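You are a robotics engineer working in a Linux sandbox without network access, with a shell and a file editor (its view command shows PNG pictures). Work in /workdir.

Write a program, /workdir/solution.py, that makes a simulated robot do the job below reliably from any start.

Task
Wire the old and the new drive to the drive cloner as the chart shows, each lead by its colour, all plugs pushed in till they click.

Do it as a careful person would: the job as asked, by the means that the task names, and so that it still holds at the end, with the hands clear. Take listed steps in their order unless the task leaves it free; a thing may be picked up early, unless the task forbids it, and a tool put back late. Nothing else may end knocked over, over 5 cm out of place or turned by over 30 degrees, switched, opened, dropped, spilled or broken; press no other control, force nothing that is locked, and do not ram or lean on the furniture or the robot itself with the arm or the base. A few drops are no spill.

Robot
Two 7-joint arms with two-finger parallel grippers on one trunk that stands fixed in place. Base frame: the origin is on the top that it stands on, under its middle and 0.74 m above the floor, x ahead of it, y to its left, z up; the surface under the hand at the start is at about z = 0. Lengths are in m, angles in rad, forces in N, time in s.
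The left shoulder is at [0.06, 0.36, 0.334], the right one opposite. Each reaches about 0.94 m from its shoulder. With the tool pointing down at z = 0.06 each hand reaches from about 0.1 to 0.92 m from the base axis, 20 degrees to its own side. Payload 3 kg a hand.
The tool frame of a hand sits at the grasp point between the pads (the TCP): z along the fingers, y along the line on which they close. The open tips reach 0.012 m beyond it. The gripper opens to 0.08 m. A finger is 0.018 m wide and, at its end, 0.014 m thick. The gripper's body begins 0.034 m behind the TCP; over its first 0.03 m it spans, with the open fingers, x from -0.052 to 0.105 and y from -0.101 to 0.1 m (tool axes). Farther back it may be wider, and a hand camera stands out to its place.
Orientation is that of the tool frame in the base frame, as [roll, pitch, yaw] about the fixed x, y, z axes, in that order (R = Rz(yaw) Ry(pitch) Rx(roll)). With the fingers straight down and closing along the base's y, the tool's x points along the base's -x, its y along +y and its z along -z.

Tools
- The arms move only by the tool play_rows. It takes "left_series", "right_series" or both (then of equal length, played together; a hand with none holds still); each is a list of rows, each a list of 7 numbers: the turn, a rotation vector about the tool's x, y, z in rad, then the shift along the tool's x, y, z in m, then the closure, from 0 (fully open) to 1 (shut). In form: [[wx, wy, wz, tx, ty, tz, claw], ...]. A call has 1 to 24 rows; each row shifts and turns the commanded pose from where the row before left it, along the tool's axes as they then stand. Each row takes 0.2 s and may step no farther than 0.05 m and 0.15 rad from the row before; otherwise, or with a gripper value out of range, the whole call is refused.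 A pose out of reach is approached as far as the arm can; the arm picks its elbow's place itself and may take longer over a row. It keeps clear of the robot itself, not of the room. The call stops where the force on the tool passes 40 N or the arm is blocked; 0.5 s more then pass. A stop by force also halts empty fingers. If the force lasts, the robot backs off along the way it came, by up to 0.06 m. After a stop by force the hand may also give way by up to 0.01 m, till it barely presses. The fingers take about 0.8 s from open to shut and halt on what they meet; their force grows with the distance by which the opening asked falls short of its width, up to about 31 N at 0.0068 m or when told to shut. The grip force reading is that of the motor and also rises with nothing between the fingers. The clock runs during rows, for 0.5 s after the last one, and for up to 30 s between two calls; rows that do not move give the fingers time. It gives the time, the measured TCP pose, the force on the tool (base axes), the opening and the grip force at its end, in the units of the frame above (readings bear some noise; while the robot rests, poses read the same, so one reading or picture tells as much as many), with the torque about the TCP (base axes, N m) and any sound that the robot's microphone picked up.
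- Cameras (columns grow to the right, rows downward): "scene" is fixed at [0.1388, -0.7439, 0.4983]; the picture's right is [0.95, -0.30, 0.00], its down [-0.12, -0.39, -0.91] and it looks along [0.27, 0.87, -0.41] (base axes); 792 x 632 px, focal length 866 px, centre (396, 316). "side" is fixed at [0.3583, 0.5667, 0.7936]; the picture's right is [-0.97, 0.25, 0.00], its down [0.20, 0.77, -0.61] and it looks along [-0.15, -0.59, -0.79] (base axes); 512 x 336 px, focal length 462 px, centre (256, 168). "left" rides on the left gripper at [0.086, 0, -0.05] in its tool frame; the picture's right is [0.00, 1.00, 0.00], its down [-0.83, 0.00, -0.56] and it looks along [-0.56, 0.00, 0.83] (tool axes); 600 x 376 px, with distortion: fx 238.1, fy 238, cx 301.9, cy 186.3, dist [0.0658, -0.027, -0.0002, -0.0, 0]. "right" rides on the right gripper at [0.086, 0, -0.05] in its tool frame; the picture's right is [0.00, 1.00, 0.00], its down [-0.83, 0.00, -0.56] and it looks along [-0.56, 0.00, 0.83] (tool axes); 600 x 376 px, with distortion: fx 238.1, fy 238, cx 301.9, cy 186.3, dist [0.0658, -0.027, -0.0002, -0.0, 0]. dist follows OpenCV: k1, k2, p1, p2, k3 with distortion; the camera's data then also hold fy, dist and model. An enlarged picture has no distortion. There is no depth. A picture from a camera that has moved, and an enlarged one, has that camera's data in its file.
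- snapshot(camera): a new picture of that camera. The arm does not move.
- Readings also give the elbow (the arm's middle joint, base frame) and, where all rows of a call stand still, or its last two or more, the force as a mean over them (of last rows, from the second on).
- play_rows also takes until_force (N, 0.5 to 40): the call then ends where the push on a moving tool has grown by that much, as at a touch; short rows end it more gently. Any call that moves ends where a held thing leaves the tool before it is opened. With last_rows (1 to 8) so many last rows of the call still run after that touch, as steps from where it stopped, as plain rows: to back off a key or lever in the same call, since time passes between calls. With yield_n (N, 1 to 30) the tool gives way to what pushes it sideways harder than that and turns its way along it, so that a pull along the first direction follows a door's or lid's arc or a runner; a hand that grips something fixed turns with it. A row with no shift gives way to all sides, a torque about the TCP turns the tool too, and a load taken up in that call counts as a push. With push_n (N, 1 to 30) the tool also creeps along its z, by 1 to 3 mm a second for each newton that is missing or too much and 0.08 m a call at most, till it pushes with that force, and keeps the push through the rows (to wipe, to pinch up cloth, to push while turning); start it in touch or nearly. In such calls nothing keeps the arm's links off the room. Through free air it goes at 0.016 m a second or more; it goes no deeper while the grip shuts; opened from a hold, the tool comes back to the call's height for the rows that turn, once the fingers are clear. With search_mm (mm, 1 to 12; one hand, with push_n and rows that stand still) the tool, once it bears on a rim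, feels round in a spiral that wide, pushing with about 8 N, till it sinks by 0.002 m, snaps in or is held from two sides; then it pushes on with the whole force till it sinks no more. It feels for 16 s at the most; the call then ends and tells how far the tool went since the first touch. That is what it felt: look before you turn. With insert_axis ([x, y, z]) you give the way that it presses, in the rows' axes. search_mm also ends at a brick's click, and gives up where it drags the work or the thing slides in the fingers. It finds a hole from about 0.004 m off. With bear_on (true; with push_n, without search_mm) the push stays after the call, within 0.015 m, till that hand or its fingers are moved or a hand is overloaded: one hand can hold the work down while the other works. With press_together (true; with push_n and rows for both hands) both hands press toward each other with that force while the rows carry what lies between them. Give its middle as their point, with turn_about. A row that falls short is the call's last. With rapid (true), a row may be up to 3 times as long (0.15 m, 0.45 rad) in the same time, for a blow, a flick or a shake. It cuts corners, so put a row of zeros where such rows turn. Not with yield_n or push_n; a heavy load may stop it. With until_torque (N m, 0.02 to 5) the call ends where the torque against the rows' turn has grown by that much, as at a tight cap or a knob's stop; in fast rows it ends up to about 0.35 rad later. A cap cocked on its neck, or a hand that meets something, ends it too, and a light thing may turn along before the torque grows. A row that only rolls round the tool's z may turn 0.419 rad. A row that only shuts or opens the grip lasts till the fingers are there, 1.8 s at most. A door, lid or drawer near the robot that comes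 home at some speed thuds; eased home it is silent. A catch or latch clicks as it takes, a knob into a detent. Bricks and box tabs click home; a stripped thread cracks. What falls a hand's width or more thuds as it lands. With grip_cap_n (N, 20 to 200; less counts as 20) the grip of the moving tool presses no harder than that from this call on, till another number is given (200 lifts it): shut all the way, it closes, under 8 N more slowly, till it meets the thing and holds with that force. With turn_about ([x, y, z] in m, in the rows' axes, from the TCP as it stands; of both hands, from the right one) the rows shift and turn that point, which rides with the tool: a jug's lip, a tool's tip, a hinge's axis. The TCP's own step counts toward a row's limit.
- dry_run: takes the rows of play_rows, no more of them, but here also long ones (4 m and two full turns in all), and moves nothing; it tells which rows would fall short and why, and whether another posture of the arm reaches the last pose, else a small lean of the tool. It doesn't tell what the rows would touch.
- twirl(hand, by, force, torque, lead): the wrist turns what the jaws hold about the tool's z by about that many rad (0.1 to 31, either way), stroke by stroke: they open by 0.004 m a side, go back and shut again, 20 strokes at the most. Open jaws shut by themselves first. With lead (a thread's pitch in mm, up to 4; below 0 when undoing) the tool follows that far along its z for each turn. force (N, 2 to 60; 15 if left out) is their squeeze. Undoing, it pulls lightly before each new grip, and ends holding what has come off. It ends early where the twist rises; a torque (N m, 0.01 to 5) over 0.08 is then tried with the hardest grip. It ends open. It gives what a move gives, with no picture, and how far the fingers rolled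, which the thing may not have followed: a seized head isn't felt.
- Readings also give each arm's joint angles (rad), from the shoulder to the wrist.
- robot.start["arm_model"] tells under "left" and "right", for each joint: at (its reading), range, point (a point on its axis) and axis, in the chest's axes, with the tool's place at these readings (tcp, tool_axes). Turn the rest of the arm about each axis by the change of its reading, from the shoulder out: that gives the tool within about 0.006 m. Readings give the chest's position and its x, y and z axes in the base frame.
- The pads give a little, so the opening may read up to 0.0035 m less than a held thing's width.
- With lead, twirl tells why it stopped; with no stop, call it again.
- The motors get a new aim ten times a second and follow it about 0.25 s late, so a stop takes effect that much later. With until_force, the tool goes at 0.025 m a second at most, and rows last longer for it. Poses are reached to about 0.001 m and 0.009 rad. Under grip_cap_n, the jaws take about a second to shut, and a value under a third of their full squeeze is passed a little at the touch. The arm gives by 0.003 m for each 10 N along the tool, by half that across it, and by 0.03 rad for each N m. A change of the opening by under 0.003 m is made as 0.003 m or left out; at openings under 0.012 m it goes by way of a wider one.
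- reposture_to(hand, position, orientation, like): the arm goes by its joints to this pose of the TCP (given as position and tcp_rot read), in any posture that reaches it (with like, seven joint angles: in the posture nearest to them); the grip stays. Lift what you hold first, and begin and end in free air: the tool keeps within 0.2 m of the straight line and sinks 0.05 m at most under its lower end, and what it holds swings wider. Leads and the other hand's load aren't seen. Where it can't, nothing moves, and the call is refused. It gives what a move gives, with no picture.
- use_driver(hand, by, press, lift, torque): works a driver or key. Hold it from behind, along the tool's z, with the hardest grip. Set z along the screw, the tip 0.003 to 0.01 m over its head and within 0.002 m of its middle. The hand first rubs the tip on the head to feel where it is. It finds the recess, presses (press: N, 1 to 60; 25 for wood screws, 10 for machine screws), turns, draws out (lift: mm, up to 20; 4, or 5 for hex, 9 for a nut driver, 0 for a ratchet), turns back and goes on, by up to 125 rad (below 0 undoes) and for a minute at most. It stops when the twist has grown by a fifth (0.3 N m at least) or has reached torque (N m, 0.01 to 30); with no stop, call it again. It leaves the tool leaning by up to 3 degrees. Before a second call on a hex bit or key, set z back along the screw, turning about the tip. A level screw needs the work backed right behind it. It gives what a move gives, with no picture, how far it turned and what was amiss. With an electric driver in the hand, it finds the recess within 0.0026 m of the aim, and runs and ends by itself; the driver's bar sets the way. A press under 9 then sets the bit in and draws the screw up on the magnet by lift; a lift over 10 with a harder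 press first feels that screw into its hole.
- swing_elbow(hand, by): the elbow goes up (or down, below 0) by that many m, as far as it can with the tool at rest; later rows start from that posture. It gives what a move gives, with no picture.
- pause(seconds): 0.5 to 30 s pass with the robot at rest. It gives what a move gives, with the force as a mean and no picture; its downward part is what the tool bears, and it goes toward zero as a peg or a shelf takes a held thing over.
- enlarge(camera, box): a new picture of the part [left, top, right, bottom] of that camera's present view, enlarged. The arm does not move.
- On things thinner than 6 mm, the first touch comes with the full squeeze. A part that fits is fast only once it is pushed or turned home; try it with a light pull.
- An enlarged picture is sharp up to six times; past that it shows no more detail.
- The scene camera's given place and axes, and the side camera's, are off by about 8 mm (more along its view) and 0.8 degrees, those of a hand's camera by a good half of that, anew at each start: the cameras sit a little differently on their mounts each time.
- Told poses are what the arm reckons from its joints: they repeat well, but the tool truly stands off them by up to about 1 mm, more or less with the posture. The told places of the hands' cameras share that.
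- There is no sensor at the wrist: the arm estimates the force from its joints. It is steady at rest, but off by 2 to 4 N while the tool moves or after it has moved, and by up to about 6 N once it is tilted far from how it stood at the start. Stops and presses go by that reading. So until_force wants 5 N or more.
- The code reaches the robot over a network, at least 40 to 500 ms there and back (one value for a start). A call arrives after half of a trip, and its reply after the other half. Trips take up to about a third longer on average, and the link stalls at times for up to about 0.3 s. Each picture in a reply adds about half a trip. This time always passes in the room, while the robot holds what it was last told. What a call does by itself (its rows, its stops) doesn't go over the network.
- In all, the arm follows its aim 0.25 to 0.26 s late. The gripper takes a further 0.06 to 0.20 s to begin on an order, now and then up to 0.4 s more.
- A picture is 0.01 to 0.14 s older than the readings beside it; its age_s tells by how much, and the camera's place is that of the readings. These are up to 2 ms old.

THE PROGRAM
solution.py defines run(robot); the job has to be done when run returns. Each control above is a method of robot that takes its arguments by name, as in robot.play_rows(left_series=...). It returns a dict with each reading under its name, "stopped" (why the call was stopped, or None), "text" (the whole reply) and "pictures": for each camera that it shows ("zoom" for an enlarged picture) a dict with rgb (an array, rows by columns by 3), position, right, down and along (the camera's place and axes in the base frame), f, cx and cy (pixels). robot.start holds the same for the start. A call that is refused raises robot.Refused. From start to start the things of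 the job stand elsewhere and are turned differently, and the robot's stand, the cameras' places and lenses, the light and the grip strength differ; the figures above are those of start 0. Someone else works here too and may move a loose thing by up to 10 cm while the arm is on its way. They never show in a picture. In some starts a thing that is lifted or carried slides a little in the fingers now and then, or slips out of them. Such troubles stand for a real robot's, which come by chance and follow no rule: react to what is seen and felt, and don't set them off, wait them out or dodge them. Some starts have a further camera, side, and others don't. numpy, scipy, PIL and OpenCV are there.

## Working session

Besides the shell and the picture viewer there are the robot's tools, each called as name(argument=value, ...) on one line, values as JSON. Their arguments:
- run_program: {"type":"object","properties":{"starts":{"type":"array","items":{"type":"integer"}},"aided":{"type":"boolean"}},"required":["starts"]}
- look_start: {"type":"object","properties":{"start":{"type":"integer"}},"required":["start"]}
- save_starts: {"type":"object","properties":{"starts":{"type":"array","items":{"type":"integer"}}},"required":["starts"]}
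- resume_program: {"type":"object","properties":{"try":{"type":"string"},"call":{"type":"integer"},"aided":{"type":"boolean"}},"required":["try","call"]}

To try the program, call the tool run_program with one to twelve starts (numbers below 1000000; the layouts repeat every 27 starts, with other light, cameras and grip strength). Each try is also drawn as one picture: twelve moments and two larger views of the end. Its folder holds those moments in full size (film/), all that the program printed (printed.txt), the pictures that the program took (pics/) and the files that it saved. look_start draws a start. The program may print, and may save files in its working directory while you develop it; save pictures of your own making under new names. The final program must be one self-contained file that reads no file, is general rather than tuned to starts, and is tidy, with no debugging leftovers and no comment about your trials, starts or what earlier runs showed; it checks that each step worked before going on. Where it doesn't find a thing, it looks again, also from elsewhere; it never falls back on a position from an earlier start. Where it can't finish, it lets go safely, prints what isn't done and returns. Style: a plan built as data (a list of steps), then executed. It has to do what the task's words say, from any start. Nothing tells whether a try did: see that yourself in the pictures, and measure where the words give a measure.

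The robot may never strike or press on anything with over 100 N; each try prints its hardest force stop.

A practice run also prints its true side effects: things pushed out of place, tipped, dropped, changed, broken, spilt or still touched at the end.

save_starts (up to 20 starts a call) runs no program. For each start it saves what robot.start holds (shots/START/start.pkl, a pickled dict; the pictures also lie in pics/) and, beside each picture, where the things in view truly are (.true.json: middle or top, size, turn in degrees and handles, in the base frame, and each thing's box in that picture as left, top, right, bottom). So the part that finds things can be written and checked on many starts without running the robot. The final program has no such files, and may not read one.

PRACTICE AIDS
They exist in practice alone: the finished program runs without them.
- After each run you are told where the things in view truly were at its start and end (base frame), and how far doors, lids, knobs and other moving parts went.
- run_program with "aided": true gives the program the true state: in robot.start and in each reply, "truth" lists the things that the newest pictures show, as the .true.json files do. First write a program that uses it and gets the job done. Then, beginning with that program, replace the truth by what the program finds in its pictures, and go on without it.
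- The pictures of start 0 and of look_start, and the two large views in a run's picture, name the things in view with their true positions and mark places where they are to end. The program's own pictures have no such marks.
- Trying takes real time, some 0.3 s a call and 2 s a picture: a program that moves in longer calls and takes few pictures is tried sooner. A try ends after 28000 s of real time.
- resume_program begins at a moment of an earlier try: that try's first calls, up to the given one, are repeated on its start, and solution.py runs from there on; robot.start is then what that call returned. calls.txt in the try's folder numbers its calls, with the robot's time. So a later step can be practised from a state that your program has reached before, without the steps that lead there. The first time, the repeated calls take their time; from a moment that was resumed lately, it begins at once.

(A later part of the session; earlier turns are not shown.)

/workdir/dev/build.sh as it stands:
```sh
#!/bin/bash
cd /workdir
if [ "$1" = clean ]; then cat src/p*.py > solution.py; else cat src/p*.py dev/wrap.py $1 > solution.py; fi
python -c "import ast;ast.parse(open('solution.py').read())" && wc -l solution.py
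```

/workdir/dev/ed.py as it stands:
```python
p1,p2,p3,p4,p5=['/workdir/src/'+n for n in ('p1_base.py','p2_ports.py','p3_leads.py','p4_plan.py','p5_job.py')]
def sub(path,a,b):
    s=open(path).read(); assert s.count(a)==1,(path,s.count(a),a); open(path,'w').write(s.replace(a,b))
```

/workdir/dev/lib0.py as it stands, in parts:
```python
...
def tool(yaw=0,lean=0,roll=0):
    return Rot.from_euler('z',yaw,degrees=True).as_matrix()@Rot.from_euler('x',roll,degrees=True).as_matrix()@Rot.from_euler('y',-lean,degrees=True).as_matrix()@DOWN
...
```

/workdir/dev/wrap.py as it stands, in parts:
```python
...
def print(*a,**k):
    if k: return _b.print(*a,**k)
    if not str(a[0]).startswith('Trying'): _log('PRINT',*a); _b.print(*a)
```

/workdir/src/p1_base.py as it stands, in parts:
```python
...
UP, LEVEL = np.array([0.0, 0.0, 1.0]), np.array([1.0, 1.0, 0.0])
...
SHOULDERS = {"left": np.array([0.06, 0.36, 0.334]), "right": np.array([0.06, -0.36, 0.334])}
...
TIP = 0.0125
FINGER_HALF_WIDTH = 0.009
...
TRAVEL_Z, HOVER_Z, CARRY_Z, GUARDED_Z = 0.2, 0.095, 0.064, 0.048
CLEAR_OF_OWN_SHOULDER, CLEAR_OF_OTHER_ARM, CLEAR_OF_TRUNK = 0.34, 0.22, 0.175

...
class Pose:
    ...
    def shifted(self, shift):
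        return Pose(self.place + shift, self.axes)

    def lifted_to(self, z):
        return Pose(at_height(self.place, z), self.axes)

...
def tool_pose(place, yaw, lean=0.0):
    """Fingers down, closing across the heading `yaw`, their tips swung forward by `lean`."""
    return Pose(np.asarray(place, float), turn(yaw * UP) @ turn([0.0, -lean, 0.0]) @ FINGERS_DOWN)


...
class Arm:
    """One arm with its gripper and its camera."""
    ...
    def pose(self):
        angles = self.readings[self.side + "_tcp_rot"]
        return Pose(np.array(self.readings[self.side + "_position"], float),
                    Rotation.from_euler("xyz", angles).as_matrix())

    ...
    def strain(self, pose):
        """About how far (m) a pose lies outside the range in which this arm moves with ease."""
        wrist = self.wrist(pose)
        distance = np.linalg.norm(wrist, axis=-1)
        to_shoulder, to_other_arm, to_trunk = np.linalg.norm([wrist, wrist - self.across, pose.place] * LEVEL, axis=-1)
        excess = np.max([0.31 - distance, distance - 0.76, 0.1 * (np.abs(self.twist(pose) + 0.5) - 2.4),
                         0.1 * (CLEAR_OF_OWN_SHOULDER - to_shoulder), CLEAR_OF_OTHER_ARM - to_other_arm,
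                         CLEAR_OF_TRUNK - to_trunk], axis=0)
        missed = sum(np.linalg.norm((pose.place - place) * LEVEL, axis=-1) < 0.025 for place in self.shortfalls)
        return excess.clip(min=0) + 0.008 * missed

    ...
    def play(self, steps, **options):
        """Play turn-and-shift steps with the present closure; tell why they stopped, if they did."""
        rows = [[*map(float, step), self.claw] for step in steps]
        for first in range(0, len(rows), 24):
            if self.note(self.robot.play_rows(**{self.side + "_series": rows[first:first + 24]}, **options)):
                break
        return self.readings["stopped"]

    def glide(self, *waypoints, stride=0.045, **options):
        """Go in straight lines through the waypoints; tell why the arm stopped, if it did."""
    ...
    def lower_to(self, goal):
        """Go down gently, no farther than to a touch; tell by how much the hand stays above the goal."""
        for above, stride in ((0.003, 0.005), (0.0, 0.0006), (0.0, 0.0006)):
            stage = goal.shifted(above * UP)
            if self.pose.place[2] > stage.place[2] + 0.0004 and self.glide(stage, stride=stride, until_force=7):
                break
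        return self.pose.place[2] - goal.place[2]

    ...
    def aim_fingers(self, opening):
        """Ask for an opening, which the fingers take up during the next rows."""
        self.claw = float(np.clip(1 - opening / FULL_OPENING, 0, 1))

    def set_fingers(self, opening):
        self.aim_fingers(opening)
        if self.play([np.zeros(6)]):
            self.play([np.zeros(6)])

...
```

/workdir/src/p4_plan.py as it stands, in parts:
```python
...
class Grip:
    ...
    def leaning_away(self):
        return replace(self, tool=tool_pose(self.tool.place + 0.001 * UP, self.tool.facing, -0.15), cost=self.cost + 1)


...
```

```bash
cd /workdir && python - <<'E'
import glob,re,numpy as np
rows=[]
for f in sorted(glob.glob('runs/0[123]*/log.txt')):
    if int(f[5:8])<16: continue
    L=[l for l in open(f) if ']        ' not in l]
    for i,l in enumerate(L):
        m=re.search(r'take (\w+) .* tool \[(.*?)\] yaw (\S+) lean (\S+) .*slack (\S+)',l)
        if m:
            side=m[1]; p=np.array(eval('['+m[2]+']'))/1000; yaw,lean=np.radians(float(m[3])),np.radians(float(m[4]))
            s=1 if side=='left' else -1
            w=p[:2]-0.21*np.sin(lean)*np.array([np.cos(yaw),np.sin(yaw)])
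            d=np.hypot(w[0]-0.06,w[1]+0.36*s); r=np.hypot(w[0]-0.06,w[1]-0.36*s)
            bad=[x.strip()[:150] for x in L[i+1:i+3] if 'SETBACK' in x and ('reach' in x or 'blocked' in x)]
            rows.append((d,r,f[5:-8],side,p[:2].round(3).tolist(),m[3],m[5],bad))
print(len(rows))
for r in sorted(rows):
    if r[0]<0.245: print('d%.3f r%.3f'%r[:2],*r[2:])
E
```

```text
1124
d0.184 r0.617 019_start1001 left [0.229, -0.239] 3 0.000 ['[432 t=719] SETBACK in travel the left arm does not reach [ 0.231 -0.239  0.095]']
d0.190 r0.618 019_start1001 left [0.229, -0.239] 2 0.000 ['[480 t=789] SETBACK in travel the left arm does not reach [ 0.231 -0.239  0.095]']
d0.193 r0.618 019_start1001 left [0.229, -0.24] 1 0.000 ['[464 t=765] SETBACK in travel the left arm does not reach [ 0.231 -0.239  0.095]']
d0.193 r0.618 019_start1001 left [0.229, -0.239] 1 0.000 ['[448 t=742] SETBACK in travel the left arm does not reach [ 0.231 -0.239  0.095]']
d0.196 r0.619 019_start1001 left [0.229, -0.239] 1 0.000 []
d0.200 r0.647 018_start19 left [0.252, -0.268] -18 0.000 []
d0.200 r0.537 033_start54002 right [0.131, 0.173] 31 0.060 ['[231 t=303] SETBACK in travel the right arm does not reach [0.131 0.173 0.095]']
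d0.201 r0.662 016_start2 left [0.261, -0.275] 6 0.000 []
d0.201 r0.652 033_start54020 left [0.255, -0.275] -25 0.000 []
d0.205 r0.623 030_start540002 right [0.244, 0.234] -21 0.000 []
d0.207 r0.644 023_start40041 right [0.258, 0.254] -13 0.000 []
d0.208 r0.696 023_start80097 left [0.283, -0.304] 8 0.000 []
d0.209 r0.607 018_start22 left [0.239, -0.209] 40 0.000 []
d0.209 r0.617 027_start27004 left [0.247, -0.226] 20 0.000 []
d0.210 r0.644 033_start54000 right [0.261, 0.255] -6 0.000 []
d0.212 r0.614 017_start22 left [0.253, -0.209] 41 0.000 []
d0.213 r0.512 033_start54002 right [0.098, 0.151] 43 0.100 []
d0.213 r0.611 017_start4 left [0.249, -0.227] -0 0.000 []
d0.214 r0.609 018_start23 left [0.26, -0.227] -1 0.000 []
d0.216 r0.541 023_start1001 right [0.184, 0.162] -24 0.000 []
d0.216 r0.603 019_start1001 right [0.226, 0.224] 74 0.000 []
d0.217 r0.598 016_start2 right [0.224, 0.226] 75 0.000 []
d0.217 r0.596 027_start27014 right [0.243, 0.212] -7 0.000 []
d0.217 r0.537 023_start1001 left [0.181, -0.159] 21 0.000 []
d0.218 r0.704 033_start54019 left [0.291, -0.31] 3 0.000 []
d0.218 r0.603 019_start10010 left [0.245, -0.201] 46 0.000 []
d0.218 r0.598 023_start20013 right [0.245, 0.212] -6 0.000 []
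d0.219 r0.598 019_start3003 right [0.246, 0.213] -6 0.000 []
d0.219 r0.598 023_start110139 right [0.246, 0.212] -7 0.000 []
d0.219 r0.601 019_start2002 left [0.247, -0.225] -19 0.000 []
d0.219 r0.606 018_start4 left [0.248, -0.226] -14 0.000 []
d0.220 r0.626 033_start54014 right [0.255, 0.239] 3 0.000 []
d0.221 r0.598 033_start54006 right [0.244, 0.213] -6 0.000 []
d0.221 r0.598 017_start6 right [0.244, 0.212] -7 0.000 []
d0.221 r0.597 016_start14 right [0.244, 0.211] -7 0.000 []
d0.221 r0.598 018_start6 right [0.245, 0.213] -6 0.000 []
d0.222 r0.570 017_start19 left [0.218, -0.189] 9 0.000 []
d0.222 r0.543 023_start40041 right [0.198, 0.152] -40 0.000 []
d0.222 r0.597 019_start7007 right [0.244, 0.211] -7 0.000 []
d0.222 r0.616 027_start27013 right [0.26, 0.215] -35 0.000 []
d0.224 r0.608 027_start27001 left [0.236, -0.222] -133 0.010 []
d0.225 r0.538 016_start2 left [0.194, -0.15] 39 0.000 []
d0.225 r0.602 030_start540020 left [0.233, -0.217] -135 0.005 []
d0.225 r0.625 027_start27014 right [0.257, 0.24] 25 0.000 []
d0.225 r0.713 017_start19 left [0.299, -0.315] 9 0.000 []
d0.226 r0.615 016_start2 right [0.243, 0.228] 8 0.010 []
d0.226 r0.625 019_start7007 right [0.259, 0.24] 25 0.000 []
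d0.226 r0.625 016_start14 right [0.259, 0.241] 26 0.000 []
d0.227 r0.623 017_start15 left [0.25, -0.241] -75 0.000 []
d0.227 r0.708 018_start26 left [0.3, -0.31] 9 0.000 []
d0.228 r0.658 023_start70083 left [0.289, -0.264] 4 0.000 []
d0.228 r0.731 019_start10010 left [0.302, -0.334] 2 0.000 []
d0.229 r0.638 016_start3 right [0.273, 0.248] 8 0.000 []
d0.229 r0.699 033_start54026 left [0.289, -0.303] 1 0.000 []
d0.229 r0.594 027_start27007 left [0.25, -0.21] -5 0.000 []
d0.229 r0.538 016_start8 left [0.196, -0.172] -27 0.000 []
d0.230 r0.601 030_start540002 left [0.24, -0.221] -68 0.000 []
d0.230 r0.535 019_start4004 left [0.194, -0.17] -26 0.000 []
d0.230 r0.533 027_start27008 left [0.194, -0.171] -27 0.000 []
d0.230 r0.635 033_start54002 left [0.225, -0.244] 1 0.000 []
d0.230 r0.609 027_start27017 left [0.265, -0.216] 11 0.000 []
d0.231 r0.724 030_start540020 left [0.306, -0.326] 6 0.000 []
d0.231 r0.661 027_start27018 left [0.293, -0.265] 4 0.000 []
d0.231 r0.607 016_start1 left [0.243, -0.219] 2 0.010 []
d0.232 r0.670 019_start10010 right [0.29, 0.277] 10 0.000 []
d0.232 r0.760 033_start54026 left [0.292, -0.364] -14 0.020 ['[385 t=589] SETBACK in travel the left arm does not reach [ 0.292 -0.364  0.095]']
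d0.232 r0.558 027_start27008 right [0.205, 0.179] 21 0.010 []
d0.233 r0.611 019_start1001 right [0.247, 0.222] 8 0.005 []
d0.233 r0.606 017_start19 left [0.256, -0.208] 38 0.000 []
d0.233 r0.517 027_start27008 right [0.174, 0.151] 12 0.000 []
d0.234 r0.582 019_start8008 right [0.247, 0.185] -33 0.000 []
d0.235 r0.620 023_start1001 right [0.268, 0.232] 15 0.000 []
d0.235 r0.582 017_start16 right [0.247, 0.185] -33 0.000 []
d0.235 r0.543 016_start8 right [0.194, 0.167] 30 0.025 []
d0.235 r0.544 019_start4004 right [0.194, 0.167] 30 0.025 []
d0.236 r0.602 033_start54002 left [0.244, -0.213] -3 0.010 []
d0.236 r0.672 016_start1 left [0.295, -0.264] 35 0.000 []
d0.236 r0.665 030_start540002 right [0.245, 0.272] -6 0.000 []
d0.236 r0.604 023_start1001 right [0.248, 0.218] 64 0.000 []
d0.236 r0.580 018_start26 right [0.25, 0.187] -22 0.000 []
d0.236 r0.609 018_start26 left [0.249, -0.218] 36 0.010 []
d0.236 r0.678 023_start1001 right [0.25, 0.284] -6 0.000 []
d0.236 r0.542 033_start54002 right [0.194, 0.165] 19 0.025 []
d0.237 r0.660 017_start18 left [0.29, -0.263] 0 0.000 []
d0.237 r0.637 033_start54009 left [0.269, -0.253] -69 0.000 []
d0.237 r0.598 023_start60069 right [0.263, 0.201] -23 0.000 []
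d0.237 r0.589 033_start54002 left [0.24, -0.208] -64 0.000 []
d0.237 r0.617 030_start540002 right [0.27, 0.229] 14 0.000 []
d0.237 r0.678 030_start540002 right [0.251, 0.282] -5 0.000 []
d0.237 r0.731 027_start27001 left [0.317, -0.328] 11 0.000 []
d0.238 r0.536 027_start27008 left [0.208, -0.15] 27 0.000 []
d0.238 r0.582 027_start27016 right [0.247, 0.186] -33 0.000 []
d0.238 r0.597 033_start54021 right [0.263, 0.2] -23 0.000 []
d0.238 r0.536 016_start8 left [0.209, -0.151] 27 0.000 []
d0.238 r0.596 017_start21 right [0.263, 0.199] -22 0.000 []
d0.238 r0.546 027_start27004 left [0.226, -0.169] -2 0.000 []
d0.238 r0.606 018_start23 right [0.267, 0.21] -18 0.000 []
d0.238 r0.718 017_start15 left [0.317, -0.318] 2 0.000 []
d0.239 r0.600 019_start1001 left [0.246, -0.21] -2 0.010 []
d0.239 r0.604 033_start54023 right [0.266, 0.208] -18 0.000 []
d0.239 r0.608 018_start23 left [0.268, -0.241] -56 0.000 []
d0.239 r0.619 023_start80097 left [0.273, -0.227] -2 0.000 []
d0.240 r0.674 023_start1001 right [0.252, 0.278] -4 0.000 []
d0.240 r0.630 017_start5 left [0.271, -0.25] -68 0.000 []
d0.240 r0.648 016_start1 left [0.277, -0.258] -68 0.000 []
d0.240 r0.502 033_start54002 left [0.163, -0.126] 25 0.000 []
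d0.240 r0.605 023_start1001 left [0.252, -0.218] -62 0.000 []
d0.241 r0.601 030_start540002 left [0.249, -0.211] -2 0.005 []
d0.241 r0.500 030_start540002 left [0.161, -0.123] 29 0.000 []
d0.241 r0.580 033_start54026 right [0.251, 0.187] -22 0.000 []
d0.241 r0.535 019_start4004 left [0.209, -0.15] 27 0.000 []
d0.241 r0.501 019_start1001 left [0.168, -0.124] 24 0.000 []
d0.241 r0.546 033_start54000 right [0.204, 0.166] -34 0.010 []
d0.242 r0.766 033_start54026 left [0.302, -0.367] -15 0.010 ['[367 t=562] SETBACK in travel the left arm stopped in row 1 (right hand): the arm was blocked (upper arm on the other arm); the commanded pose is now ']
d0.242 r0.767 018_start26 left [0.302, -0.368] -15 0.010 []
d0.242 r0.589 019_start1001 left [0.244, -0.204] -61 0.000 []
d0.242 r0.660 017_start7 left [0.296, -0.263] -5 0.000 []
d0.242 r0.709 016_start17 left [0.315, -0.307] 3 0.000 []
d0.243 r0.581 018_start24 right [0.251, 0.204] 38 0.000 []
d0.243 r0.701 033_start54002 left [0.295, -0.3] 1 0.010 []
d0.243 r0.630 017_start7 left [0.268, -0.235] -21 0.010 []
d0.243 r0.694 019_start5005 right [0.309, 0.295] 6 0.000 []
d0.244 r0.585 023_start90111 left [0.251, -0.206] -40 0.000 []
d0.244 r0.519 033_start54014 left [0.198, -0.14] 16 0.000 []
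d0.244 r0.699 019_start1001 left [0.296, -0.298] 1 0.010 []
d0.244 r0.694 027_start27010 right [0.306, 0.294] 7 0.000 []
d0.244 r0.693 017_start10 right [0.309, 0.294] 5 0.000 []
d0.244 r0.701 030_start540002 left [0.297, -0.3] 2 0.010 []
d0.244 r0.578 023_start50055 right [0.249, 0.202] 41 0.000 []
d0.244 r0.533 017_start5 left [0.217, -0.154] 6 0.000 []
d0.245 r0.632 017_start15 left [0.271, -0.236] -22 0.040 []
d0.245 r0.580 019_start12012 right [0.249, 0.202] 44 0.000 []
```

```bash
cd /workdir && cat > dev/probe_touch.py <<'E'


def run(robot):
    R = robot.pause(seconds=0.5)
    side = min(SHOULDERS, key=lambda s: R[s + "_position"][2])
    robot.start["pictures"] = {side: None}
    arm = Arm(robot, side)
    arm.readings = R
    def show(tag):
        r = arm.readings
        print(tag, (r["stopped"] or "")[28:75], (arm.pose.place * 1000).round(1), r[side + "_contact_force"], r[side + "_width"], r[side + "_joint angles"][:4])
    show("at")
    if arm.opening < 0.01:
        arm.claw = 1.0
        base = arm.pose
        for z in (0.0165, 0.0155, 0.015, 0.0145, 0.014, 0.0135, 0.013):
            arm.glide(base.lifted_to(z), stride=0.0006, until_force=7)
            show(z)
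    else:
        base, w = arm.pose, arm.opening
        for dz in (0.0, -0.0004, 0.0, 0.0004, 0.0008):
            arm.aim_fingers(w)
            if dz:
                arm.glide(base.shifted((dz + 0.003) * UP)); arm.lower_to(base.shifted(dz * UP)); show("  low")
            arm.aim_fingers(0.0); arm.play([np.zeros(6)]); show(dz)
            arm.set_fingers(w)
E
cat src/p1_base.py dev/probe_touch.py > solution.py
```

```text
(no output)
```

resume_program(try="033_start54020", call=484)

```text
start 54020: the program ran to its end; ended at 812 s after 8 calls; force stops 0; side effects: blue lead is still touched; picture: runs/034_start54020/film.png
truly, at the start (base frame, m): yellow power lead middle [0.25, 0.081, 0.003]; yellow plug middle [0.353, 0.068, 0.005], turned -123.0 degrees; yellow plug middle [0.303, -0.007, 0.005], turned -123.0 degrees; red data lead middle [0.276, 0.287, 0.003]; red plug middle [0.378, 0.272, 0.005], turned -124.0 degrees; red plug middle [0.327, 0.198, 0.005], turned -124.0 degrees; blue data lead middle [0.272, -0.36, 0.003]; blue plug middle [0.346, -0.288, 0.005], turned -72.0 degrees; blue plug middle [0.374, -0.374, 0.005], turned -72.0 degrees; green power lead middle [0.297, -0.071, 0.003]; green plug middle [0.394, -0.033, 0.005], turned -95.0 degrees; green plug middle [0.386, -0.122, 0.005], turned -95.0 degrees; wiring chart middle [0.648, -0.052, 0.133], turned -90.0 degrees
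truly, at the end (base frame, m): yellow power lead middle [0.312, 0.071, 0.019]; yellow plug middle [0.402, 0.12, 0.036], turned -90.0 degrees; yellow plug middle [0.402, 0.022, 0.036], turned -90.0 degrees; red data lead middle [0.325, 0.078, 0.027]; red plug middle [0.402, 0.18, 0.036], turned -89.0 degrees; red plug middle [0.402, -0.025, 0.036], turned -90.0 degrees; blue data lead middle [0.254, -0.301, 0.003]; blue plug middle [0.346, -0.287, 0.005], turned -102.0 degrees; blue plug middle [0.346, -0.336, 0.005], turned -92.0 degrees; green power lead middle [0.312, -0.173, 0.022]; green plug middle [0.402, -0.122, 0.036], turned -90.0 degrees; green plug middle [0.402, -0.22, 0.036], turned -91.0 degrees; red scrap tray middle [0.23, -0.565, 0.013], turned -90.0 degrees; small hard drive middle [0.215, 0.537, 0.04], turned -90.0 degrees; twin drive cage middle [0.193, 0.607, 0.023], turned -90.0 degrees; small hard drive middle [0.215, 0.503, 0.04], turned -90.0 degrees
at  [ 307.  -336.1   15.9] [1.1, -0.2, 1.3] 0.0026 [0.089, 0.225, 0.08, 3.019]
0.0165  [ 307.2 -336.2   16.7] [0.9, -0.5, 1.1] 0.0026 [0.093, 0.22, 0.079, 3.021]
0.0155  [ 307.1 -336.4   15.9] [0.9, -0.4, 1.0] 0.0026 [0.089, 0.225, 0.082, 3.019]
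0.015  [ 307.2 -336.3   14.7] [1.4, -0.4, 0.9] 0.0026 [0.086, 0.232, 0.086, 3.018]
0.0145  [ 306.1 -335.8   14.6] [1.5, -0.4, 0.3] 0.0026 [0.084, 0.232, 0.089, 3.021]
0.014  [ 307.1 -336.1   14. ] [0.9, 0.4, 0.9] 0.0026 [0.073, 0.234, 0.093, 3.012]
0.0135 ): the force on the tool changed by as much as  [ 307.3 -336.2   13.9] [1.9, -0.3, 0.7] 0.0026 [0.079, 0.237, 0.091, 3.016]
0.013  [ 307.3 -336.2   13.8] [1.5, 0.2, 4.0] 0.0026 [0.086, 0.237, 0.084, 3.016]
```

resume_program(try="033_start54015", call=292)

```text
start 54015: the program ran to its end; ended at 448 s after 17 calls; force stops 0; side effects: none; picture: runs/035_start54015/film.png
truly, at the start (base frame, m): yellow power lead middle [0.209, 0.058, 0.004]; yellow plug middle [0.313, 0.054, 0.006], turned -118.0 degrees; yellow plug middle [0.269, -0.026, 0.006], turned -118.0 degrees; red data lead middle [0.291, 0.042, 0.003]; red plug middle [0.356, 0.121, 0.005], turned -65.0 degrees; red plug middle [0.394, 0.04, 0.005], turned -64.0 degrees; blue data lead middle [0.263, -0.233, 0.003]; blue plug middle [0.365, -0.239, 0.005], turned -119.0 degrees; blue plug middle [0.321, -0.317, 0.005], turned -119.0 degrees; green power lead middle [0.252, -0.049, 0.003]; green plug middle [0.351, -0.02, 0.005], turned -97.0 degrees; green plug middle [0.336, -0.109, 0.005], turned -100.0 degrees; wiring chart middle [0.644, -0.05, 0.133], turned -90.0 degrees; red scrap tray middle [0.23, -0.565, 0.013], turned -90.0 degrees
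truly, at the end (base frame, m): yellow power lead middle [0.284, 0.025, 0.015]; yellow plug middle [0.332, 0.097, 0.005], turned -68.0 degrees; yellow plug middle [0.402, 0.022, 0.037], turned -89.0 degrees; red data lead middle [0.202, 0.052, 0.004]; red plug middle [0.298, 0.14, 0.005], turned -64.0 degrees; red plug middle [0.272, -0.05, 0.005], turned -120.0 degrees; blue data lead middle [0.263, -0.233, 0.003]; blue plug middle [0.365, -0.239, 0.005], turned -119.0 degrees; blue plug middle [0.321, -0.317, 0.005], turned -119.0 degrees; green power lead middle [0.235, -0.036, 0.003]; green plug middle [0.35, -0.02, 0.005], turned -98.0 degrees; green plug middle [0.298, -0.101, 0.005], turned -102.0 degrees; thumb nut middle [0.235, -0.746, 0.102], turned -90.0 degrees; thumb nut middle [0.195, -0.706, 0.102], turned -90.0 degrees; fan guard middle [0.215, -0.726, 0.091], turned -90.0 degrees; wiring chart middle [0.644, -0.05, 0.133], turned -90.0 degrees
at  [325.3  94.8  13.6] [0.7, -0.7, 1.1] 0.0358 [1.014, 0.37, -0.178, 2.751]
0.0  [325.3  94.6  13.2] [0.7, -0.4, 1.1] 0.024 [0.984, 0.37, -0.154, 2.749]
  low  [325.7  94.5  13.1] [-0.1, -0.4, 1.4] 0.036 [1.012, 0.374, -0.176, 2.749]
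-0.0004  [325.7  94.5  13. ] [0.0, -0.5, 1.3] 0.024 [1.012, 0.374, -0.176, 2.749]
0.0  [325.7  94.5  13. ] [-0.6, 0.2, 1.4] 0.024 [1.012, 0.374, -0.176, 2.749]
  low  [325.8  94.5  14. ] [1.0, -0.9, 0.7] 0.036 [1.014, 0.37, -0.178, 2.749]
0.0004  [325.8  94.5  14.1] [1.0, -1.0, 0.8] 0.024 [1.014, 0.37, -0.178, 2.749]
  low  [325.6  94.7  14.5] [0.3, 0.6, -0.5] 0.036 [1.012, 0.367, -0.176, 2.747]
0.0008  [325.5  94.7  14.5] [0.3, 0.7, -0.3] 0.024 [1.012, 0.367, -0.176, 2.747]
```

```bash
cd /workdir && python - <<'E'
import glob,re,numpy as np,collections
side=[];cord=[];fails=[]
for f in sorted(glob.glob('runs/0[123]*/log.txt')):
    if int(f[5:8])<16: continue
    L=[l for l in open(f) if ']        ' not in l]
    idx=[i for i,l in enumerate(L) if '] take ' in l]+[len(L)]
    for a,b in zip(idx,idx[1:]):
        m=re.search(r'take (\w+) (\w+) \[(.*?)\] .* tool \[(.*?)\] yaw (\S+) lean (\S+) .*slack (\S+)',L[a])
        pz=eval('['+m[3]+']')[2]; gz=eval('['+m[4]+']')[2]; slack=float(m[7]); T=''.join(L[a+1:b])
        t=re.search(r'took w (\S+) \[(.*?)\]',T)
        if 'fingers close to' in T: fails.append((f[5:-8],L[a].strip()[:190],[x.strip()[:110] for x in L[a+1:b] if 'TOUCH' in x or 'close to' in x]))
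        if not t: continue
        z=eval('['+t[2]+']')[2]
        if slack: cord.append((gz,z,float(t[1])))
        elif 'pushed' in T: side.append((gz,z,pz,'pushed False' in T,'SETBACK' in T))
c=np.array(cord); s=np.array(side)
print('cord grips',len(c)); k=c[:,0]<12.7
print(np.histogram(c[k,1],np.arange(11.5,18.1,0.5)))
print('side',len(s))
for lo,hi in ((12,13),(13,13.4),(13.4,13.8),(13.8,14.2),(14.2,15),(15,16),(16,19),(19,40)):
    k=(s[:,1]>=lo)&(s[:,1]<hi)&((s[:,2]<7)|(lo>18)); print(lo,hi,k.sum(),'first push failed',s[k,3].sum(),'setback',s[k,4].sum())
for x in fails: print(*x,sep='\n   ')
E
```

```text
cord grips 308
(array([  4, 122, 151,  20,   0,   0,   1,   0,   1,   0,   1,   0,   0]), array([11.5, 12. , 12.5, 13. , 13.5, 14. , 14.5, 15. , 15.5, 16. , 16.5,
       17. , 17.5, 18. ]))
side 626
12 13 50 first push failed 0.0 setback 0.0
13 13.4 244 first push failed 4.0 setback 0.0
13.4 13.8 255 first push failed 2.0 setback 1.0
13.8 14.2 57 first push failed 0.0 setback 0.0
14.2 15 2 first push failed 0.0 setback 0.0
15 16 0 first push failed 0.0 setback 0.0
16 19 8 first push failed 2.0 setback 1.0
19 40 0 first push failed 0.0 setback 0.0
019_start6006
   [430 t=635] take left green [272.9, -191.5, 6.3] yaw -24 pitch 1 roll 3 m0.96 tool [265.6, -188.3, 13.3] yaw -24 lean 5 clash 0.7 cost 0.9 slack 0.000 strain 0.000
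   ['[437 t=649] SETBACK in take the fingers close to 0.0153 m on the green lead']
027_start27011
   [313 t=430] take left green [275.7, -191.0, 5.0] yaw -18 pitch 1 roll 2 m0.97 tool [271.8, -189.8, 13.3] yaw -18 lean 5 clash 0.4 cost 0.4 slack 0.000 strain 0.000
   ['[320 t=444] SETBACK in take the fingers close to 0.0324 m on the green lead']
033_start54000
   [136 t=167] take right yellow [261.9, 29.9, 5.9] yaw 4 pitch -1 roll 2 m0.95 tool [255.9, 29.5, 17.0] yaw -3 lean 3 clash 1.5 cost 1.9 slack 0.000 strain 0.000
   ['[141 t=178]   play right [7] -> row 6 (right hand): TOUCH None [256.0, 29.1, 22.5] F [-0.5, -0.1, 1.5] w 0.038', '[142 t=179] SETBACK in take the fingers close to 0.0000 m on the yellow lead']
```

```bash
cd /workdir/dev && python - <<'E'
from ed import *
sub(p1,'''        """Go down gently, no farther than to a touch; tell by how much the hand stays above the goal."""
''','''        """Go down gently, no farther than to a touch or to just over the bench; tell what is left of the way."""
        goal = goal.lifted_to(max(goal.place[2], TIP + FINGER_HALF_WIDTH * abs(goal.pitch) + CLEAR_OF_BENCH))
''')
sub(p1,'CLEAR_OF_OWN_SHOULDER, CLEAR_OF_OTHER_ARM, CLEAR_OF_TRUNK = 0.34, 0.22, 0.175',
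       'CLEAR_OF_OWN_SHOULDER, CLEAR_OF_OTHER_ARM, CLEAR_OF_TRUNK, CLEAR_OF_BENCH = 0.34, 0.22, 0.175, 0.0007')
sub(p1,'distance - 0.76,','distance - 0.73,')
sub(p4,'tool_pose(self.tool.place + 0.001 * UP, self.tool.facing, -0.15)','tool_pose(self.tool.place, self.tool.facing, -0.15)')
E
cd /workdir; grep -v '\]        ' runs/033_start54002/log.txt | awk -F'[][ ]' '$2>=195 && $2<=290' | grep -v survey | cut -c1-200; echo; grep -v '\]        ' runs/033_start54015/log.txt | awk -F'[][ ]' '$2>=130 && $2<=180' | cut -c1-200; dev/build.sh
```

```text
[200 t=252]   ways [(3, 'unease 0.032 clash 10.2', 'right')] awkward [0, 1]
[200 t=252] DRAW [('red', 0), ('red', 1)] False
[200 t=252] take right red [236.4, 178.5, 5.4] yaw 17 pitch 1 roll 29 m0.90 tool [193.6, 164.9, 12.5] yaw 19 lean -0 clash 0.0 cost 0.9 slack 0.025 strain 0.000
[203 t=259]   fit 203 red [234.8, 178.3, 5.7] yaw 18 pitch 1 roll 4 m1.00 moved [-1.5, 0.4, 0.2]
[207 t=266]   took w 0.0022 [192.5, 164.1, 12.7] yaw 20 lean 0 [1.326, 0.585, -0.002, 2.204, -0.021, 0.356, 1.004]
[215 t=281]   drawn True [173.2, 34.9, 94.9] yaw 2 lean 0
[228 t=294]   ways [(3, 'unease 0.018 clash 0.0', 'right')] awkward [0]
[228 t=294] DRAW [('red', 0)] False
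[228 t=294] take right red [191.1, 224.8, 5.0] yaw 46 pitch 0 roll -4 m0.99 tool [131.0, 172.7, 12.5] yaw 31 lean -0 clash 0.0 cost 1.8 slack 0.060 strain 0.020
[231 t=303] SETBACK in travel the right arm does not reach [0.131 0.173 0.095]
[231 t=303] == connect red 1 attempt 1
[245 t=316]   ways [(3, 'unease 0.019 clash 0.0', 'right')] awkward [0]
[245 t=316] DRAW [('red', 0)] False
[245 t=316] take right red [191.2, 225.1, 5.0] yaw 46 pitch -0 roll -2 m0.99 tool [97.9, 150.8, 12.5] yaw 43 lean -0 clash 0.0 cost 2.8 slack 0.100 strain 0.007
[248 t=323]   fit 248 red [190.9, 225.4, 4.9] yaw 46 pitch 1 roll 0 m1.00 moved [0.0, 0.5, -0.0]
[252 t=330]   play right [7] -> row 3 (right hand): TOUCH None [98.1, 151.0, 12.2] F [-1.3, -0.9, 0.4] w 0.016 []
[253 t=331]   took w 0.0022 [98.1, 151.0, 12.2] yaw 44 lean 0 [1.344, 0.546, 0.12, 2.302, -0.206, 0.3, 0.885]
[260 t=341]   drawn True [128.3, 130.3, 94.7] yaw 22 lean -0
[274 t=354]   ways [(0, 'unease 0.000 clash 0.1', 'right'), (3, 'unease 0.000 clash 0.0', 'right')] awkward []
[274 t=354] PLUG into 3
[274 t=354] take right red [225.7, 35.0, 5.0] yaw -1 pitch -0 roll 3 m0.99 tool [221.7, 35.1, 13.3] yaw -1 lean 4 clash 0.0 cost 0.0 slack 0.000 strain 0.000
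[277 t=360]   fit 277 red [224.6, 35.2, 5.1] yaw -1 pitch 1 roll 1 m1.00 moved [-1.1, 0.2, 0.1]
[281 t=367]   took w 0.016 [221.3, 35.9, 13.1] yaw -1 lean 4 [1.204, 0.424, -0.054, 2.583, -0.314, 0.117, 1.491]
[285 t=377]   fit 285 red [332.8, 25.3, 36.4] yaw -0 pitch -1 roll 0 m0.93 moved [0.2, -0.2, 0.2]
[285 t=377]   hold [-3.1, -0.2, 8.0] pitch -3.5 rim [-0.0, -0.1, -0.3]
[289 t=384]   play right [30, 4] -> row 5 (right hand): SANK snap [348.4, 25.0, 44.3] F [-1.4, 1.1, 0.1] w 0.016 [[0.0063, 0.0003, 0.0004]]
[289 t=384]   pushed True short [-0.1, -0.1, 0.3]

[133 t=172] survey right [124, 127, 130, 133]
[133 t=172] == connect yellow 1 attempt 0
[133 t=172]   ways [(1, 'unease 0.019 clash 0.0', 'right'), (2, 'unease 0.012 clash 0.0', 'right')] awkward [1]
[133 t=172] DRAW [('yellow', 1)] False
[133 t=172] take right yellow [223.5, -65.3, 6.4] yaw -45 pitch 0 roll -9 m0.95 tool [220.7, -62.5, 17.0] yaw -45 lean 4 clash 0.0 cost 0.5 slack 0.000 strain 0.000
[136 t=180]   fit 136 yellow [223.0, -66.0, 6.8] yaw -46 pitch -2 roll -0 m1.00 moved [0.2, -0.9, 0.3]
[141 t=189]   took w 0.024 [220.1, -63.5, 16.8] yaw -46 lean 4 [-0.775, -0.642, 2.231, 2.695, 1.415, 0.449, 0.946]
[145 t=196] SETBACK in draw_out the right arm does not reach [ 0.161 -0.063  0.027]
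[152 t=207] == connect yellow 1 attempt 1
[165 t=221] survey right [156, 159, 162, 165]
[165 t=221]   ways [(1, 'unease 0.019 clash 0.0', 'right'), (2, 'unease 0.018 clash 3.0', 'right')] awkward [1]
[165 t=221] DRAW [('yellow', 1)] False
[167 t=233] take left yellow [222.9, -65.7, 6.8] yaw -38 pitch 3 roll -8 m0.98 tool [219.7, -63.3, 17.0] yaw -38 lean 7 clash 3.0 cost 3.4 slack 0.000 strain 0.000
[170 t=238]   fit 170 yellow [222.0, -66.1, 7.1] yaw -40 pitch -2 roll -1 m0.98 moved [-0.4, -0.8, 0.2]
[174 t=245]   took w 0.024 [218.7, -63.8, 17.1] yaw -40 lean 7 [1.276, 0.447, -0.099, 2.548, -0.344, 0.049, 0.84]
[177 t=254]   play left [7] -> row 3 (left hand): TOUCH None [269.8, -133.2, 17.3] F [-1.5, -0.3, 0.2] w 0.024 []
1559 solution.py
```

run_program(starts=[81026,81020,81009,81022,81019,81015,81002,81001])

```text
start 81026: the program ran to its end; ended at 849 s after 565 calls; force stops 0; side effects: none; picture: runs/036_start81026/film.png
truly, at the start (base frame, m): yellow power lead middle [0.277, -0.002, 0.003]; yellow plug middle [0.337, 0.082, 0.005], turned -62.0 degrees; yellow plug middle [0.38, 0.002, 0.005], turned -62.0 degrees; red data lead middle [0.152, 0.178, 0.003]; red plug middle [0.255, 0.184, 0.005], turned -112.0 degrees; red plug middle [0.221, 0.101, 0.005], turned -112.0 degrees; blue data lead middle [0.263, -0.299, 0.003]; blue plug middle [0.365, -0.293, 0.005], turned -113.0 degrees; blue plug middle [0.33, -0.376, 0.005], turned -113.0 degrees; green power lead middle [0.233, -0.114, 0.003]; green plug middle [0.335, -0.102, 0.005], turned -109.0 degrees; green plug middle [0.305, -0.187, 0.005], turned -109.0 degrees; wiring chart middle [0.647, -0.09, 0.133], turned -90.0 degrees; leaflet middle [0.494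, -0.75, 0.133], turned -90.0 degrees
truly, at the end (base frame, m): yellow power lead middle [0.312, 0.07, 0.02]; yellow plug middle [0.402, 0.12, 0.037], turned -89.0 degrees; yellow plug middle [0.402, 0.022, 0.036], turned -90.0 degrees; red data lead middle [0.325, 0.08, 0.027]; red plug middle [0.402, 0.18, 0.036], turned -89.0 degrees; red plug middle [0.402, -0.025, 0.036], turned -90.0 degrees; blue data lead middle [0.324, -0.177, 0.027]; blue plug middle [0.402, -0.075, 0.036], turned -90.0 degrees; blue plug middle [0.402, -0.28, 0.036], turned -91.0 degrees; green power lead middle [0.312, -0.17, 0.02]; green plug middle [0.402, -0.122, 0.036], turned -90.0 degrees; green plug middle [0.402, -0.22, 0.036], turned -90.0 degrees; thumb nut middle [0.235, -0.746, 0.102], turned -90.0 degrees; thumb nut middle [0.195, -0.706, 0.102], turned -90.0 degrees; fan guard middle [0.215, -0.726, 0.091], turned -90.0 degrees; new filter middle [0.215, -0.726, 0.083], turned -90.0 degrees
All plugs are in.

start 81020: the program ran to its end; ended at 1094 s after 652 calls; force stops 0; side effects: none; picture: runs/036_start81020/film.png
truly, at the start (base frame, m): yellow power lead middle [0.25, 0.081, 0.003]; yellow plug middle [0.353, 0.068, 0.005], turned -123.0 degrees; yellow plug middle [0.303, -0.007, 0.005], turned -123.0 degrees; red data lead middle [0.276, 0.287, 0.003]; red plug middle [0.378, 0.272, 0.005], turned -124.0 degrees; red plug middle [0.327, 0.198, 0.005], turned -124.0 degrees; blue data lead middle [0.272, -0.36, 0.003]; blue plug middle [0.346, -0.288, 0.005], turned -72.0 degrees; blue plug middle [0.374, -0.374, 0.005], turned -72.0 degrees; green power lead middle [0.297, -0.071, 0.003]; green plug middle [0.394,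 -0.033, 0.005], turned -95.0 degrees; green plug middle [0.386, -0.122, 0.005], turned -95.0 degrees; wiring chart middle [0.648, -0.052, 0.133], turned -90.0 degrees
truly, at the end (base frame, m): yellow power lead middle [0.312, 0.071, 0.019]; yellow plug middle [0.402, 0.12, 0.036], turned -90.0 degrees; yellow plug middle [0.402, 0.022, 0.036], turned -90.0 degrees; red data lead middle [0.324, 0.077, 0.027]; red plug middle [0.402, 0.18, 0.036], turned -90.0 degrees; red plug middle [0.402, -0.025, 0.037], turned -90.0 degrees; blue data lead middle [0.324, -0.177, 0.026]; blue plug middle [0.402, -0.075, 0.037], turned -90.0 degrees; blue plug middle [0.402, -0.28, 0.036], turned -91.0 degrees; green power lead middle [0.312, -0.173, 0.019]; green plug middle [0.402, -0.122, 0.036], turned -90.0 degrees; green plug middle [0.402, -0.22, 0.036], turned -91.0 degrees; thumb nut middle [0.235, -0.746, 0.102], turned -90.0 degrees; thumb nut middle [0.195, -0.706, 0.102], turned -90.0 degrees; fan guard middle [0.215, -0.726, 0.091], turned -90.0 degrees; new filter middle [0.215, -0.726, 0.083], turned -90.0 degrees
All plugs are in.

start 81009: the program ran to its end; ended at 990 s after 687 calls; force stops 0; side effects: none; picture: runs/036_start81009/film.png
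truly, at the start (base frame, m): yellow power lead middle [0.197, 0.03, 0.003]; yellow plug middle [0.3, 0.032, 0.005], turned -114.0 degrees; yellow plug middle [0.263, -0.05, 0.005], turned -114.0 degrees; red data lead middle [0.29, 0.095, 0.003]; red plug middle [0.386, 0.109, 0.005], turned -101.0 degrees; red plug middle [0.369, 0.02, 0.005], turned -101.0 degrees; blue data lead middle [0.318, -0.397, 0.003]; blue plug middle [0.372, -0.31, 0.005], turned -58.0 degrees; blue plug middle [0.42, -0.386, 0.005], turned -58.0 degrees; green power lead middle [0.292, -0.112, 0.003]; green plug middle [0.371, -0.045, 0.005], turned -76.0 degrees; green plug middle [0.393, -0.133, 0.005], turned -75.0 degrees; wiring chart middle [0.64, -0.034, 0.133], turned -91.0 degrees
truly, at the end (base frame, m): yellow power lead middle [0.311, 0.072, 0.022]; yellow plug middle [0.402, 0.12, 0.036], turned -90.0 degrees; yellow plug middle [0.402, 0.022, 0.036], turned -90.0 degrees; red data lead middle [0.325, 0.083, 0.024]; red plug middle [0.402, 0.179, 0.036], turned -88.0 degrees; red plug middle [0.402, -0.025, 0.036], turned -91.0 degrees; blue data lead middle [0.324, -0.178, 0.026]; blue plug middle [0.402, -0.075, 0.037], turned -90.0 degrees; blue plug middle [0.402, -0.28, 0.036], turned -91.0 degrees; green power lead middle [0.312, -0.17, 0.019]; green plug middle [0.402, -0.122, 0.036], turned -90.0 degrees; green plug middle [0.402, -0.22, 0.036], turned -90.0 degrees; thumb nut middle [0.235, -0.746, 0.102], turned -90.0 degrees; thumb nut middle [0.195, -0.706, 0.102], turned -90.0 degrees; fan guard middle [0.215, -0.726, 0.091], turned -90.0 degrees; new filter middle [0.215, -0.726, 0.083], turned -90.0 degrees
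All plugs are in.

start 81022: the program ran to its end; ended at 845 s after 563 calls; force stops 0; side effects: none; picture: runs/036_start81022/film.png
truly, at the start (base frame, m): yellow power lead middle [0.239, 0.023, 0.003]; yellow plug middle [0.333, 0.066, 0.005], turned -92.0 degrees; yellow plug middle [0.33, -0.024, 0.005], turned -92.0 degrees; red data lead middle [0.252, 0.144, 0.003]; red plug middle [0.325, 0.216, 0.005], turned -71.0 degrees; red plug middle [0.354, 0.131, 0.005], turned -71.0 degrees; blue data lead middle [0.303, -0.389, 0.003]; blue plug middle [0.363, -0.305, 0.005], turned -61.0 degrees; blue plug middle [0.406, -0.384, 0.005], turned -61.0 degrees; green power lead middle [0.202, -0.068, 0.003]; green plug middle [0.304, -0.082, 0.005], turned -123.0 degrees; green plug middle [0.254, -0.157, 0.005], turned -123.0 degrees; wiring chart middle [0.644, -0.05, 0.133], turned -90.0 degrees
truly, at the end (base frame, m): yellow power lead middle [0.312, 0.07, 0.019]; yellow plug middle [0.402, 0.12, 0.036], turned -89.0 degrees; yellow plug middle [0.402, 0.022, 0.036], turned -89.0 degrees; red data lead middle [0.325, 0.078, 0.027]; red plug middle [0.402, 0.18, 0.036], turned -88.0 degrees; red plug middle [0.402, -0.025, 0.037], turned -90.0 degrees; blue data lead middle [0.324, -0.177, 0.028]; blue plug middle [0.402, -0.075, 0.036], turned -89.0 degrees; blue plug middle [0.402, -0.28, 0.037], turned -90.0 degrees; green power lead middle [0.312, -0.171, 0.02]; green plug middle [0.402, -0.122, 0.036], turned -90.0 degrees; green plug middle [0.402, -0.22, 0.036], turned -90.0 degrees; thumb nut middle [0.235, -0.746, 0.102], turned -90.0 degrees; thumb nut middle [0.195, -0.706, 0.102], turned -90.0 degrees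; fan guard middle [0.215, -0.726, 0.091], turned -90.0 degrees; new filter middle [0.215, -0.726, 0.083], turned -90.0 degrees
All plugs are in.

start 81019: the program ran to its end; ended at 878 s after 535 calls; force stops 0; side effects: none; picture: runs/036_start81019/film.png
truly, at the start (base frame, m): yellow power lead middle [0.228, 0.04, 0.003]; yellow plug middle [0.325, 0.076, 0.005], turned -95.0 degrees; yellow plug middle [0.317, -0.014, 0.005], turned -95.0 degrees; red data lead middle [0.293, 0.232, 0.003]; red plug middle [0.384, 0.282, 0.005], turned -87.0 degrees; red plug middle [0.388, 0.192, 0.005], turned -87.0 degrees; blue data lead middle [0.265, -0.335, 0.003]; blue plug middle [0.335, -0.26, 0.005], turned -69.0 degrees; blue plug middle [0.367, -0.344, 0.005], turned -69.0 degrees; green power lead middle [0.201, -0.16, 0.003]; green plug middle [0.252, -0.071, 0.005], turned -55.0 degrees; green plug middle [0.303, -0.144, 0.005], turned -55.0 degrees; wiring chart middle [0.643, -0.053, 0.133], turned -90.0 degrees
truly, at the end (base frame, m): yellow power lead middle [0.312, 0.071, 0.02]; yellow plug middle [0.402, 0.12, 0.036], turned -89.0 degrees; yellow plug middle [0.402, 0.022, 0.036], turned -90.0 degrees; red data lead middle [0.324, 0.077, 0.027]; red plug middle [0.402, 0.18, 0.037], turned -90.0 degrees; red plug middle [0.402, -0.025, 0.036], turned -90.0 degrees; blue data lead middle [0.323, -0.176, 0.027]; blue plug middle [0.402, -0.075, 0.037], turned -90.0 degrees; blue plug middle [0.402, -0.279, 0.036], turned -92.0 degrees; green power lead middle [0.312, -0.171, 0.02]; green plug middle [0.402, -0.122, 0.036], turned -90.0 degrees; green plug middle [0.402, -0.22, 0.036], turned -90.0 degrees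; thumb nut middle [0.235, -0.746, 0.102], turned -90.0 degrees; thumb nut middle [0.195, -0.706, 0.102], turned -90.0 degrees; fan guard middle [0.215, -0.726, 0.091], turned -90.0 degrees; new filter middle [0.215, -0.726, 0.083], turned -90.0 degrees
All plugs are in.

start 81015: the program ran to its end; ended at 1002 s after 703 calls; force stops 0; side effects: none; picture: runs/036_start81015/film.png
truly, at the start (base frame, m): yellow power lead middle [0.209, 0.058, 0.004]; yellow plug middle [0.313, 0.054, 0.006], turned -118.0 degrees; yellow plug middle [0.269, -0.026, 0.006], turned -118.0 degrees; red data lead middle [0.291, 0.042, 0.003]; red plug middle [0.356, 0.121, 0.005], turned -65.0 degrees; red plug middle [0.394, 0.04, 0.005], turned -64.0 degrees; blue data lead middle [0.263, -0.233, 0.003]; blue plug middle [0.365, -0.239, 0.005], turned -119.0 degrees; blue plug middle [0.321, -0.317, 0.005], turned -119.0 degrees; green power lead middle [0.252, -0.049, 0.003]; green plug middle [0.351, -0.02, 0.005], turned -97.0 degrees; green plug middle [0.336, -0.109, 0.005], turned -100.0 degrees; wiring chart middle [0.644, -0.05, 0.133], turned -90.0 degrees
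truly, at the end (base frame, m): yellow power lead middle [0.312, 0.071, 0.02]; yellow plug middle [0.402, 0.12, 0.037], turned -89.0 degrees; yellow plug middle [0.402, 0.022, 0.036], turned -89.0 degrees; red data lead middle [0.324, 0.077, 0.027]; red plug middle [0.402, 0.18, 0.036], turned -89.0 degrees; red plug middle [0.402, -0.025, 0.036], turned -90.0 degrees; blue data lead middle [0.325, -0.177, 0.023]; blue plug middle [0.402, -0.075, 0.036], turned -89.0 degrees; blue plug middle [0.402, -0.28, 0.036], turned -91.0 degrees; green power lead middle [0.313, -0.168, 0.022]; green plug middle [0.402, -0.121, 0.036], turned -91.0 degrees; green plug middle [0.403, -0.22, 0.036], turned -90.0 degrees; thumb nut middle [0.235, -0.746, 0.102], turned -90.0 degrees; thumb nut middle [0.195, -0.706, 0.102], turned -90.0 degrees; fan guard middle [0.215, -0.726, 0.091], turned -90.0 degrees; new filter middle [0.215, -0.726, 0.083], turned -90.0 degrees
All plugs are in.

start 81002: the program ran to its end; ended at 892 s after 632 calls; force stops 0; side effects: none; picture: runs/036_start81002/film.png
truly, at the start (base frame, m): yellow power lead middle [0.223, 0.093, 0.003]; yellow plug middle [0.321, 0.128, 0.005], turned -96.0 degrees; yellow plug middle [0.311, 0.038, 0.005], turned -96.0 degrees; red data lead middle [0.2, 0.194, 0.003]; red plug middle [0.254, 0.281, 0.005], turned -58.0 degrees; red plug middle [0.303, 0.205, 0.005], turned -58.0 degrees; blue data lead middle [0.233, -0.256, 0.003]; blue plug middle [0.324, -0.209, 0.005], turned -89.0 degrees; blue plug middle [0.326, -0.299, 0.005], turned -89.0 degrees; green power lead middle [0.189, -0.126, 0.003]; green plug middle [0.259, -0.051, 0.005], turned -68.0 degrees; green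 plug middle [0.292, -0.135, 0.005], turned -68.0 degrees; wiring chart middle [0.59, 0.01, 0.133], turned -89.0 degrees
truly, at the end (base frame, m): yellow power lead middle [0.262, 0.121, 0.019]; yellow plug middle [0.352, 0.17, 0.036], turned -90.0 degrees; yellow plug middle [0.352, 0.072, 0.036], turned -90.0 degrees; red data lead middle [0.274, 0.127, 0.027]; red plug middle [0.352, 0.23, 0.036], turned -90.0 degrees; red plug middle [0.352, 0.025, 0.036], turned -91.0 degrees; blue data lead middle [0.273, -0.127, 0.028]; blue plug middle [0.352, -0.025, 0.036], turned -89.0 degrees; blue plug middle [0.352, -0.23, 0.037], turned -91.0 degrees; green power lead middle [0.262, -0.12, 0.021]; green plug middle [0.352, -0.072, 0.036], turned -90.0 degrees; green plug middle [0.352, -0.17, 0.036], turned -90.0 degrees; thumb nut middle [0.185, -0.696, 0.102], turned -90.0 degrees; thumb nut middle [0.145, -0.656, 0.102], turned -90.0 degrees; fan guard middle [0.165, -0.676, 0.091], turned -90.0 degrees; new filter middle [0.165, -0.676, 0.083], turned -90.0 degrees
All plugs are in.

start 81001: the program ran to its end; ended at 788 s after 506 calls; force stops 0; side effects: none; picture: runs/036_start81001/film.png
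truly, at the start (base frame, m): yellow power lead middle [0.234, -0.017, 0.003]; yellow plug middle [0.301, 0.062, 0.005], turned -65.0 degrees; yellow plug middle [0.337, -0.02, 0.005], turned -68.0 degrees; red data lead middle [0.276, 0.12, 0.003]; red plug middle [0.353, 0.188, 0.005], turned -75.0 degrees; red plug middle [0.377, 0.101, 0.005], turned -75.0 degrees; blue data lead middle [0.247, -0.352, 0.003]; blue plug middle [0.297, -0.262, 0.005], turned -56.0 degrees; blue plug middle [0.348, -0.337, 0.005], turned -56.0 degrees; green power lead middle [0.244, -0.123, 0.003]; green plug middle [0.334, -0.082, 0.005], turned -92.0 degrees; green plug middle [0.338, -0.168, 0.005], turned -93.0 degrees; wiring chart middle [0.641, -0.028, 0.133], turned -88.0 degrees
truly, at the end (base frame, m): yellow power lead middle [0.312, 0.071, 0.02]; yellow plug middle [0.402, 0.12, 0.036], turned -90.0 degrees; yellow plug middle [0.402, 0.022, 0.036], turned -90.0 degrees; red data lead middle [0.324, 0.077, 0.027]; red plug middle [0.402, 0.18, 0.036], turned -90.0 degrees; red plug middle [0.402, -0.025, 0.036], turned -90.0 degrees; blue data lead middle [0.323, -0.177, 0.026]; blue plug middle [0.402, -0.075, 0.036], turned -89.0 degrees; blue plug middle [0.402, -0.28, 0.036], turned -92.0 degrees; green power lead middle [0.312, -0.169, 0.019]; green plug middle [0.402, -0.122, 0.036], turned -90.0 degrees; green plug middle [0.402, -0.22, 0.036], turned -91.0 degrees; thumb nut middle [0.235, -0.746, 0.102], turned -90.0 degrees; thumb nut middle [0.195, -0.706, 0.102], turned -90.0 degrees; fan guard middle [0.215, -0.726, 0.091], turned -90.0 degrees; new filter middle [0.215, -0.726, 0.083], turned -90.0 degrees
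All plugs are in.
```

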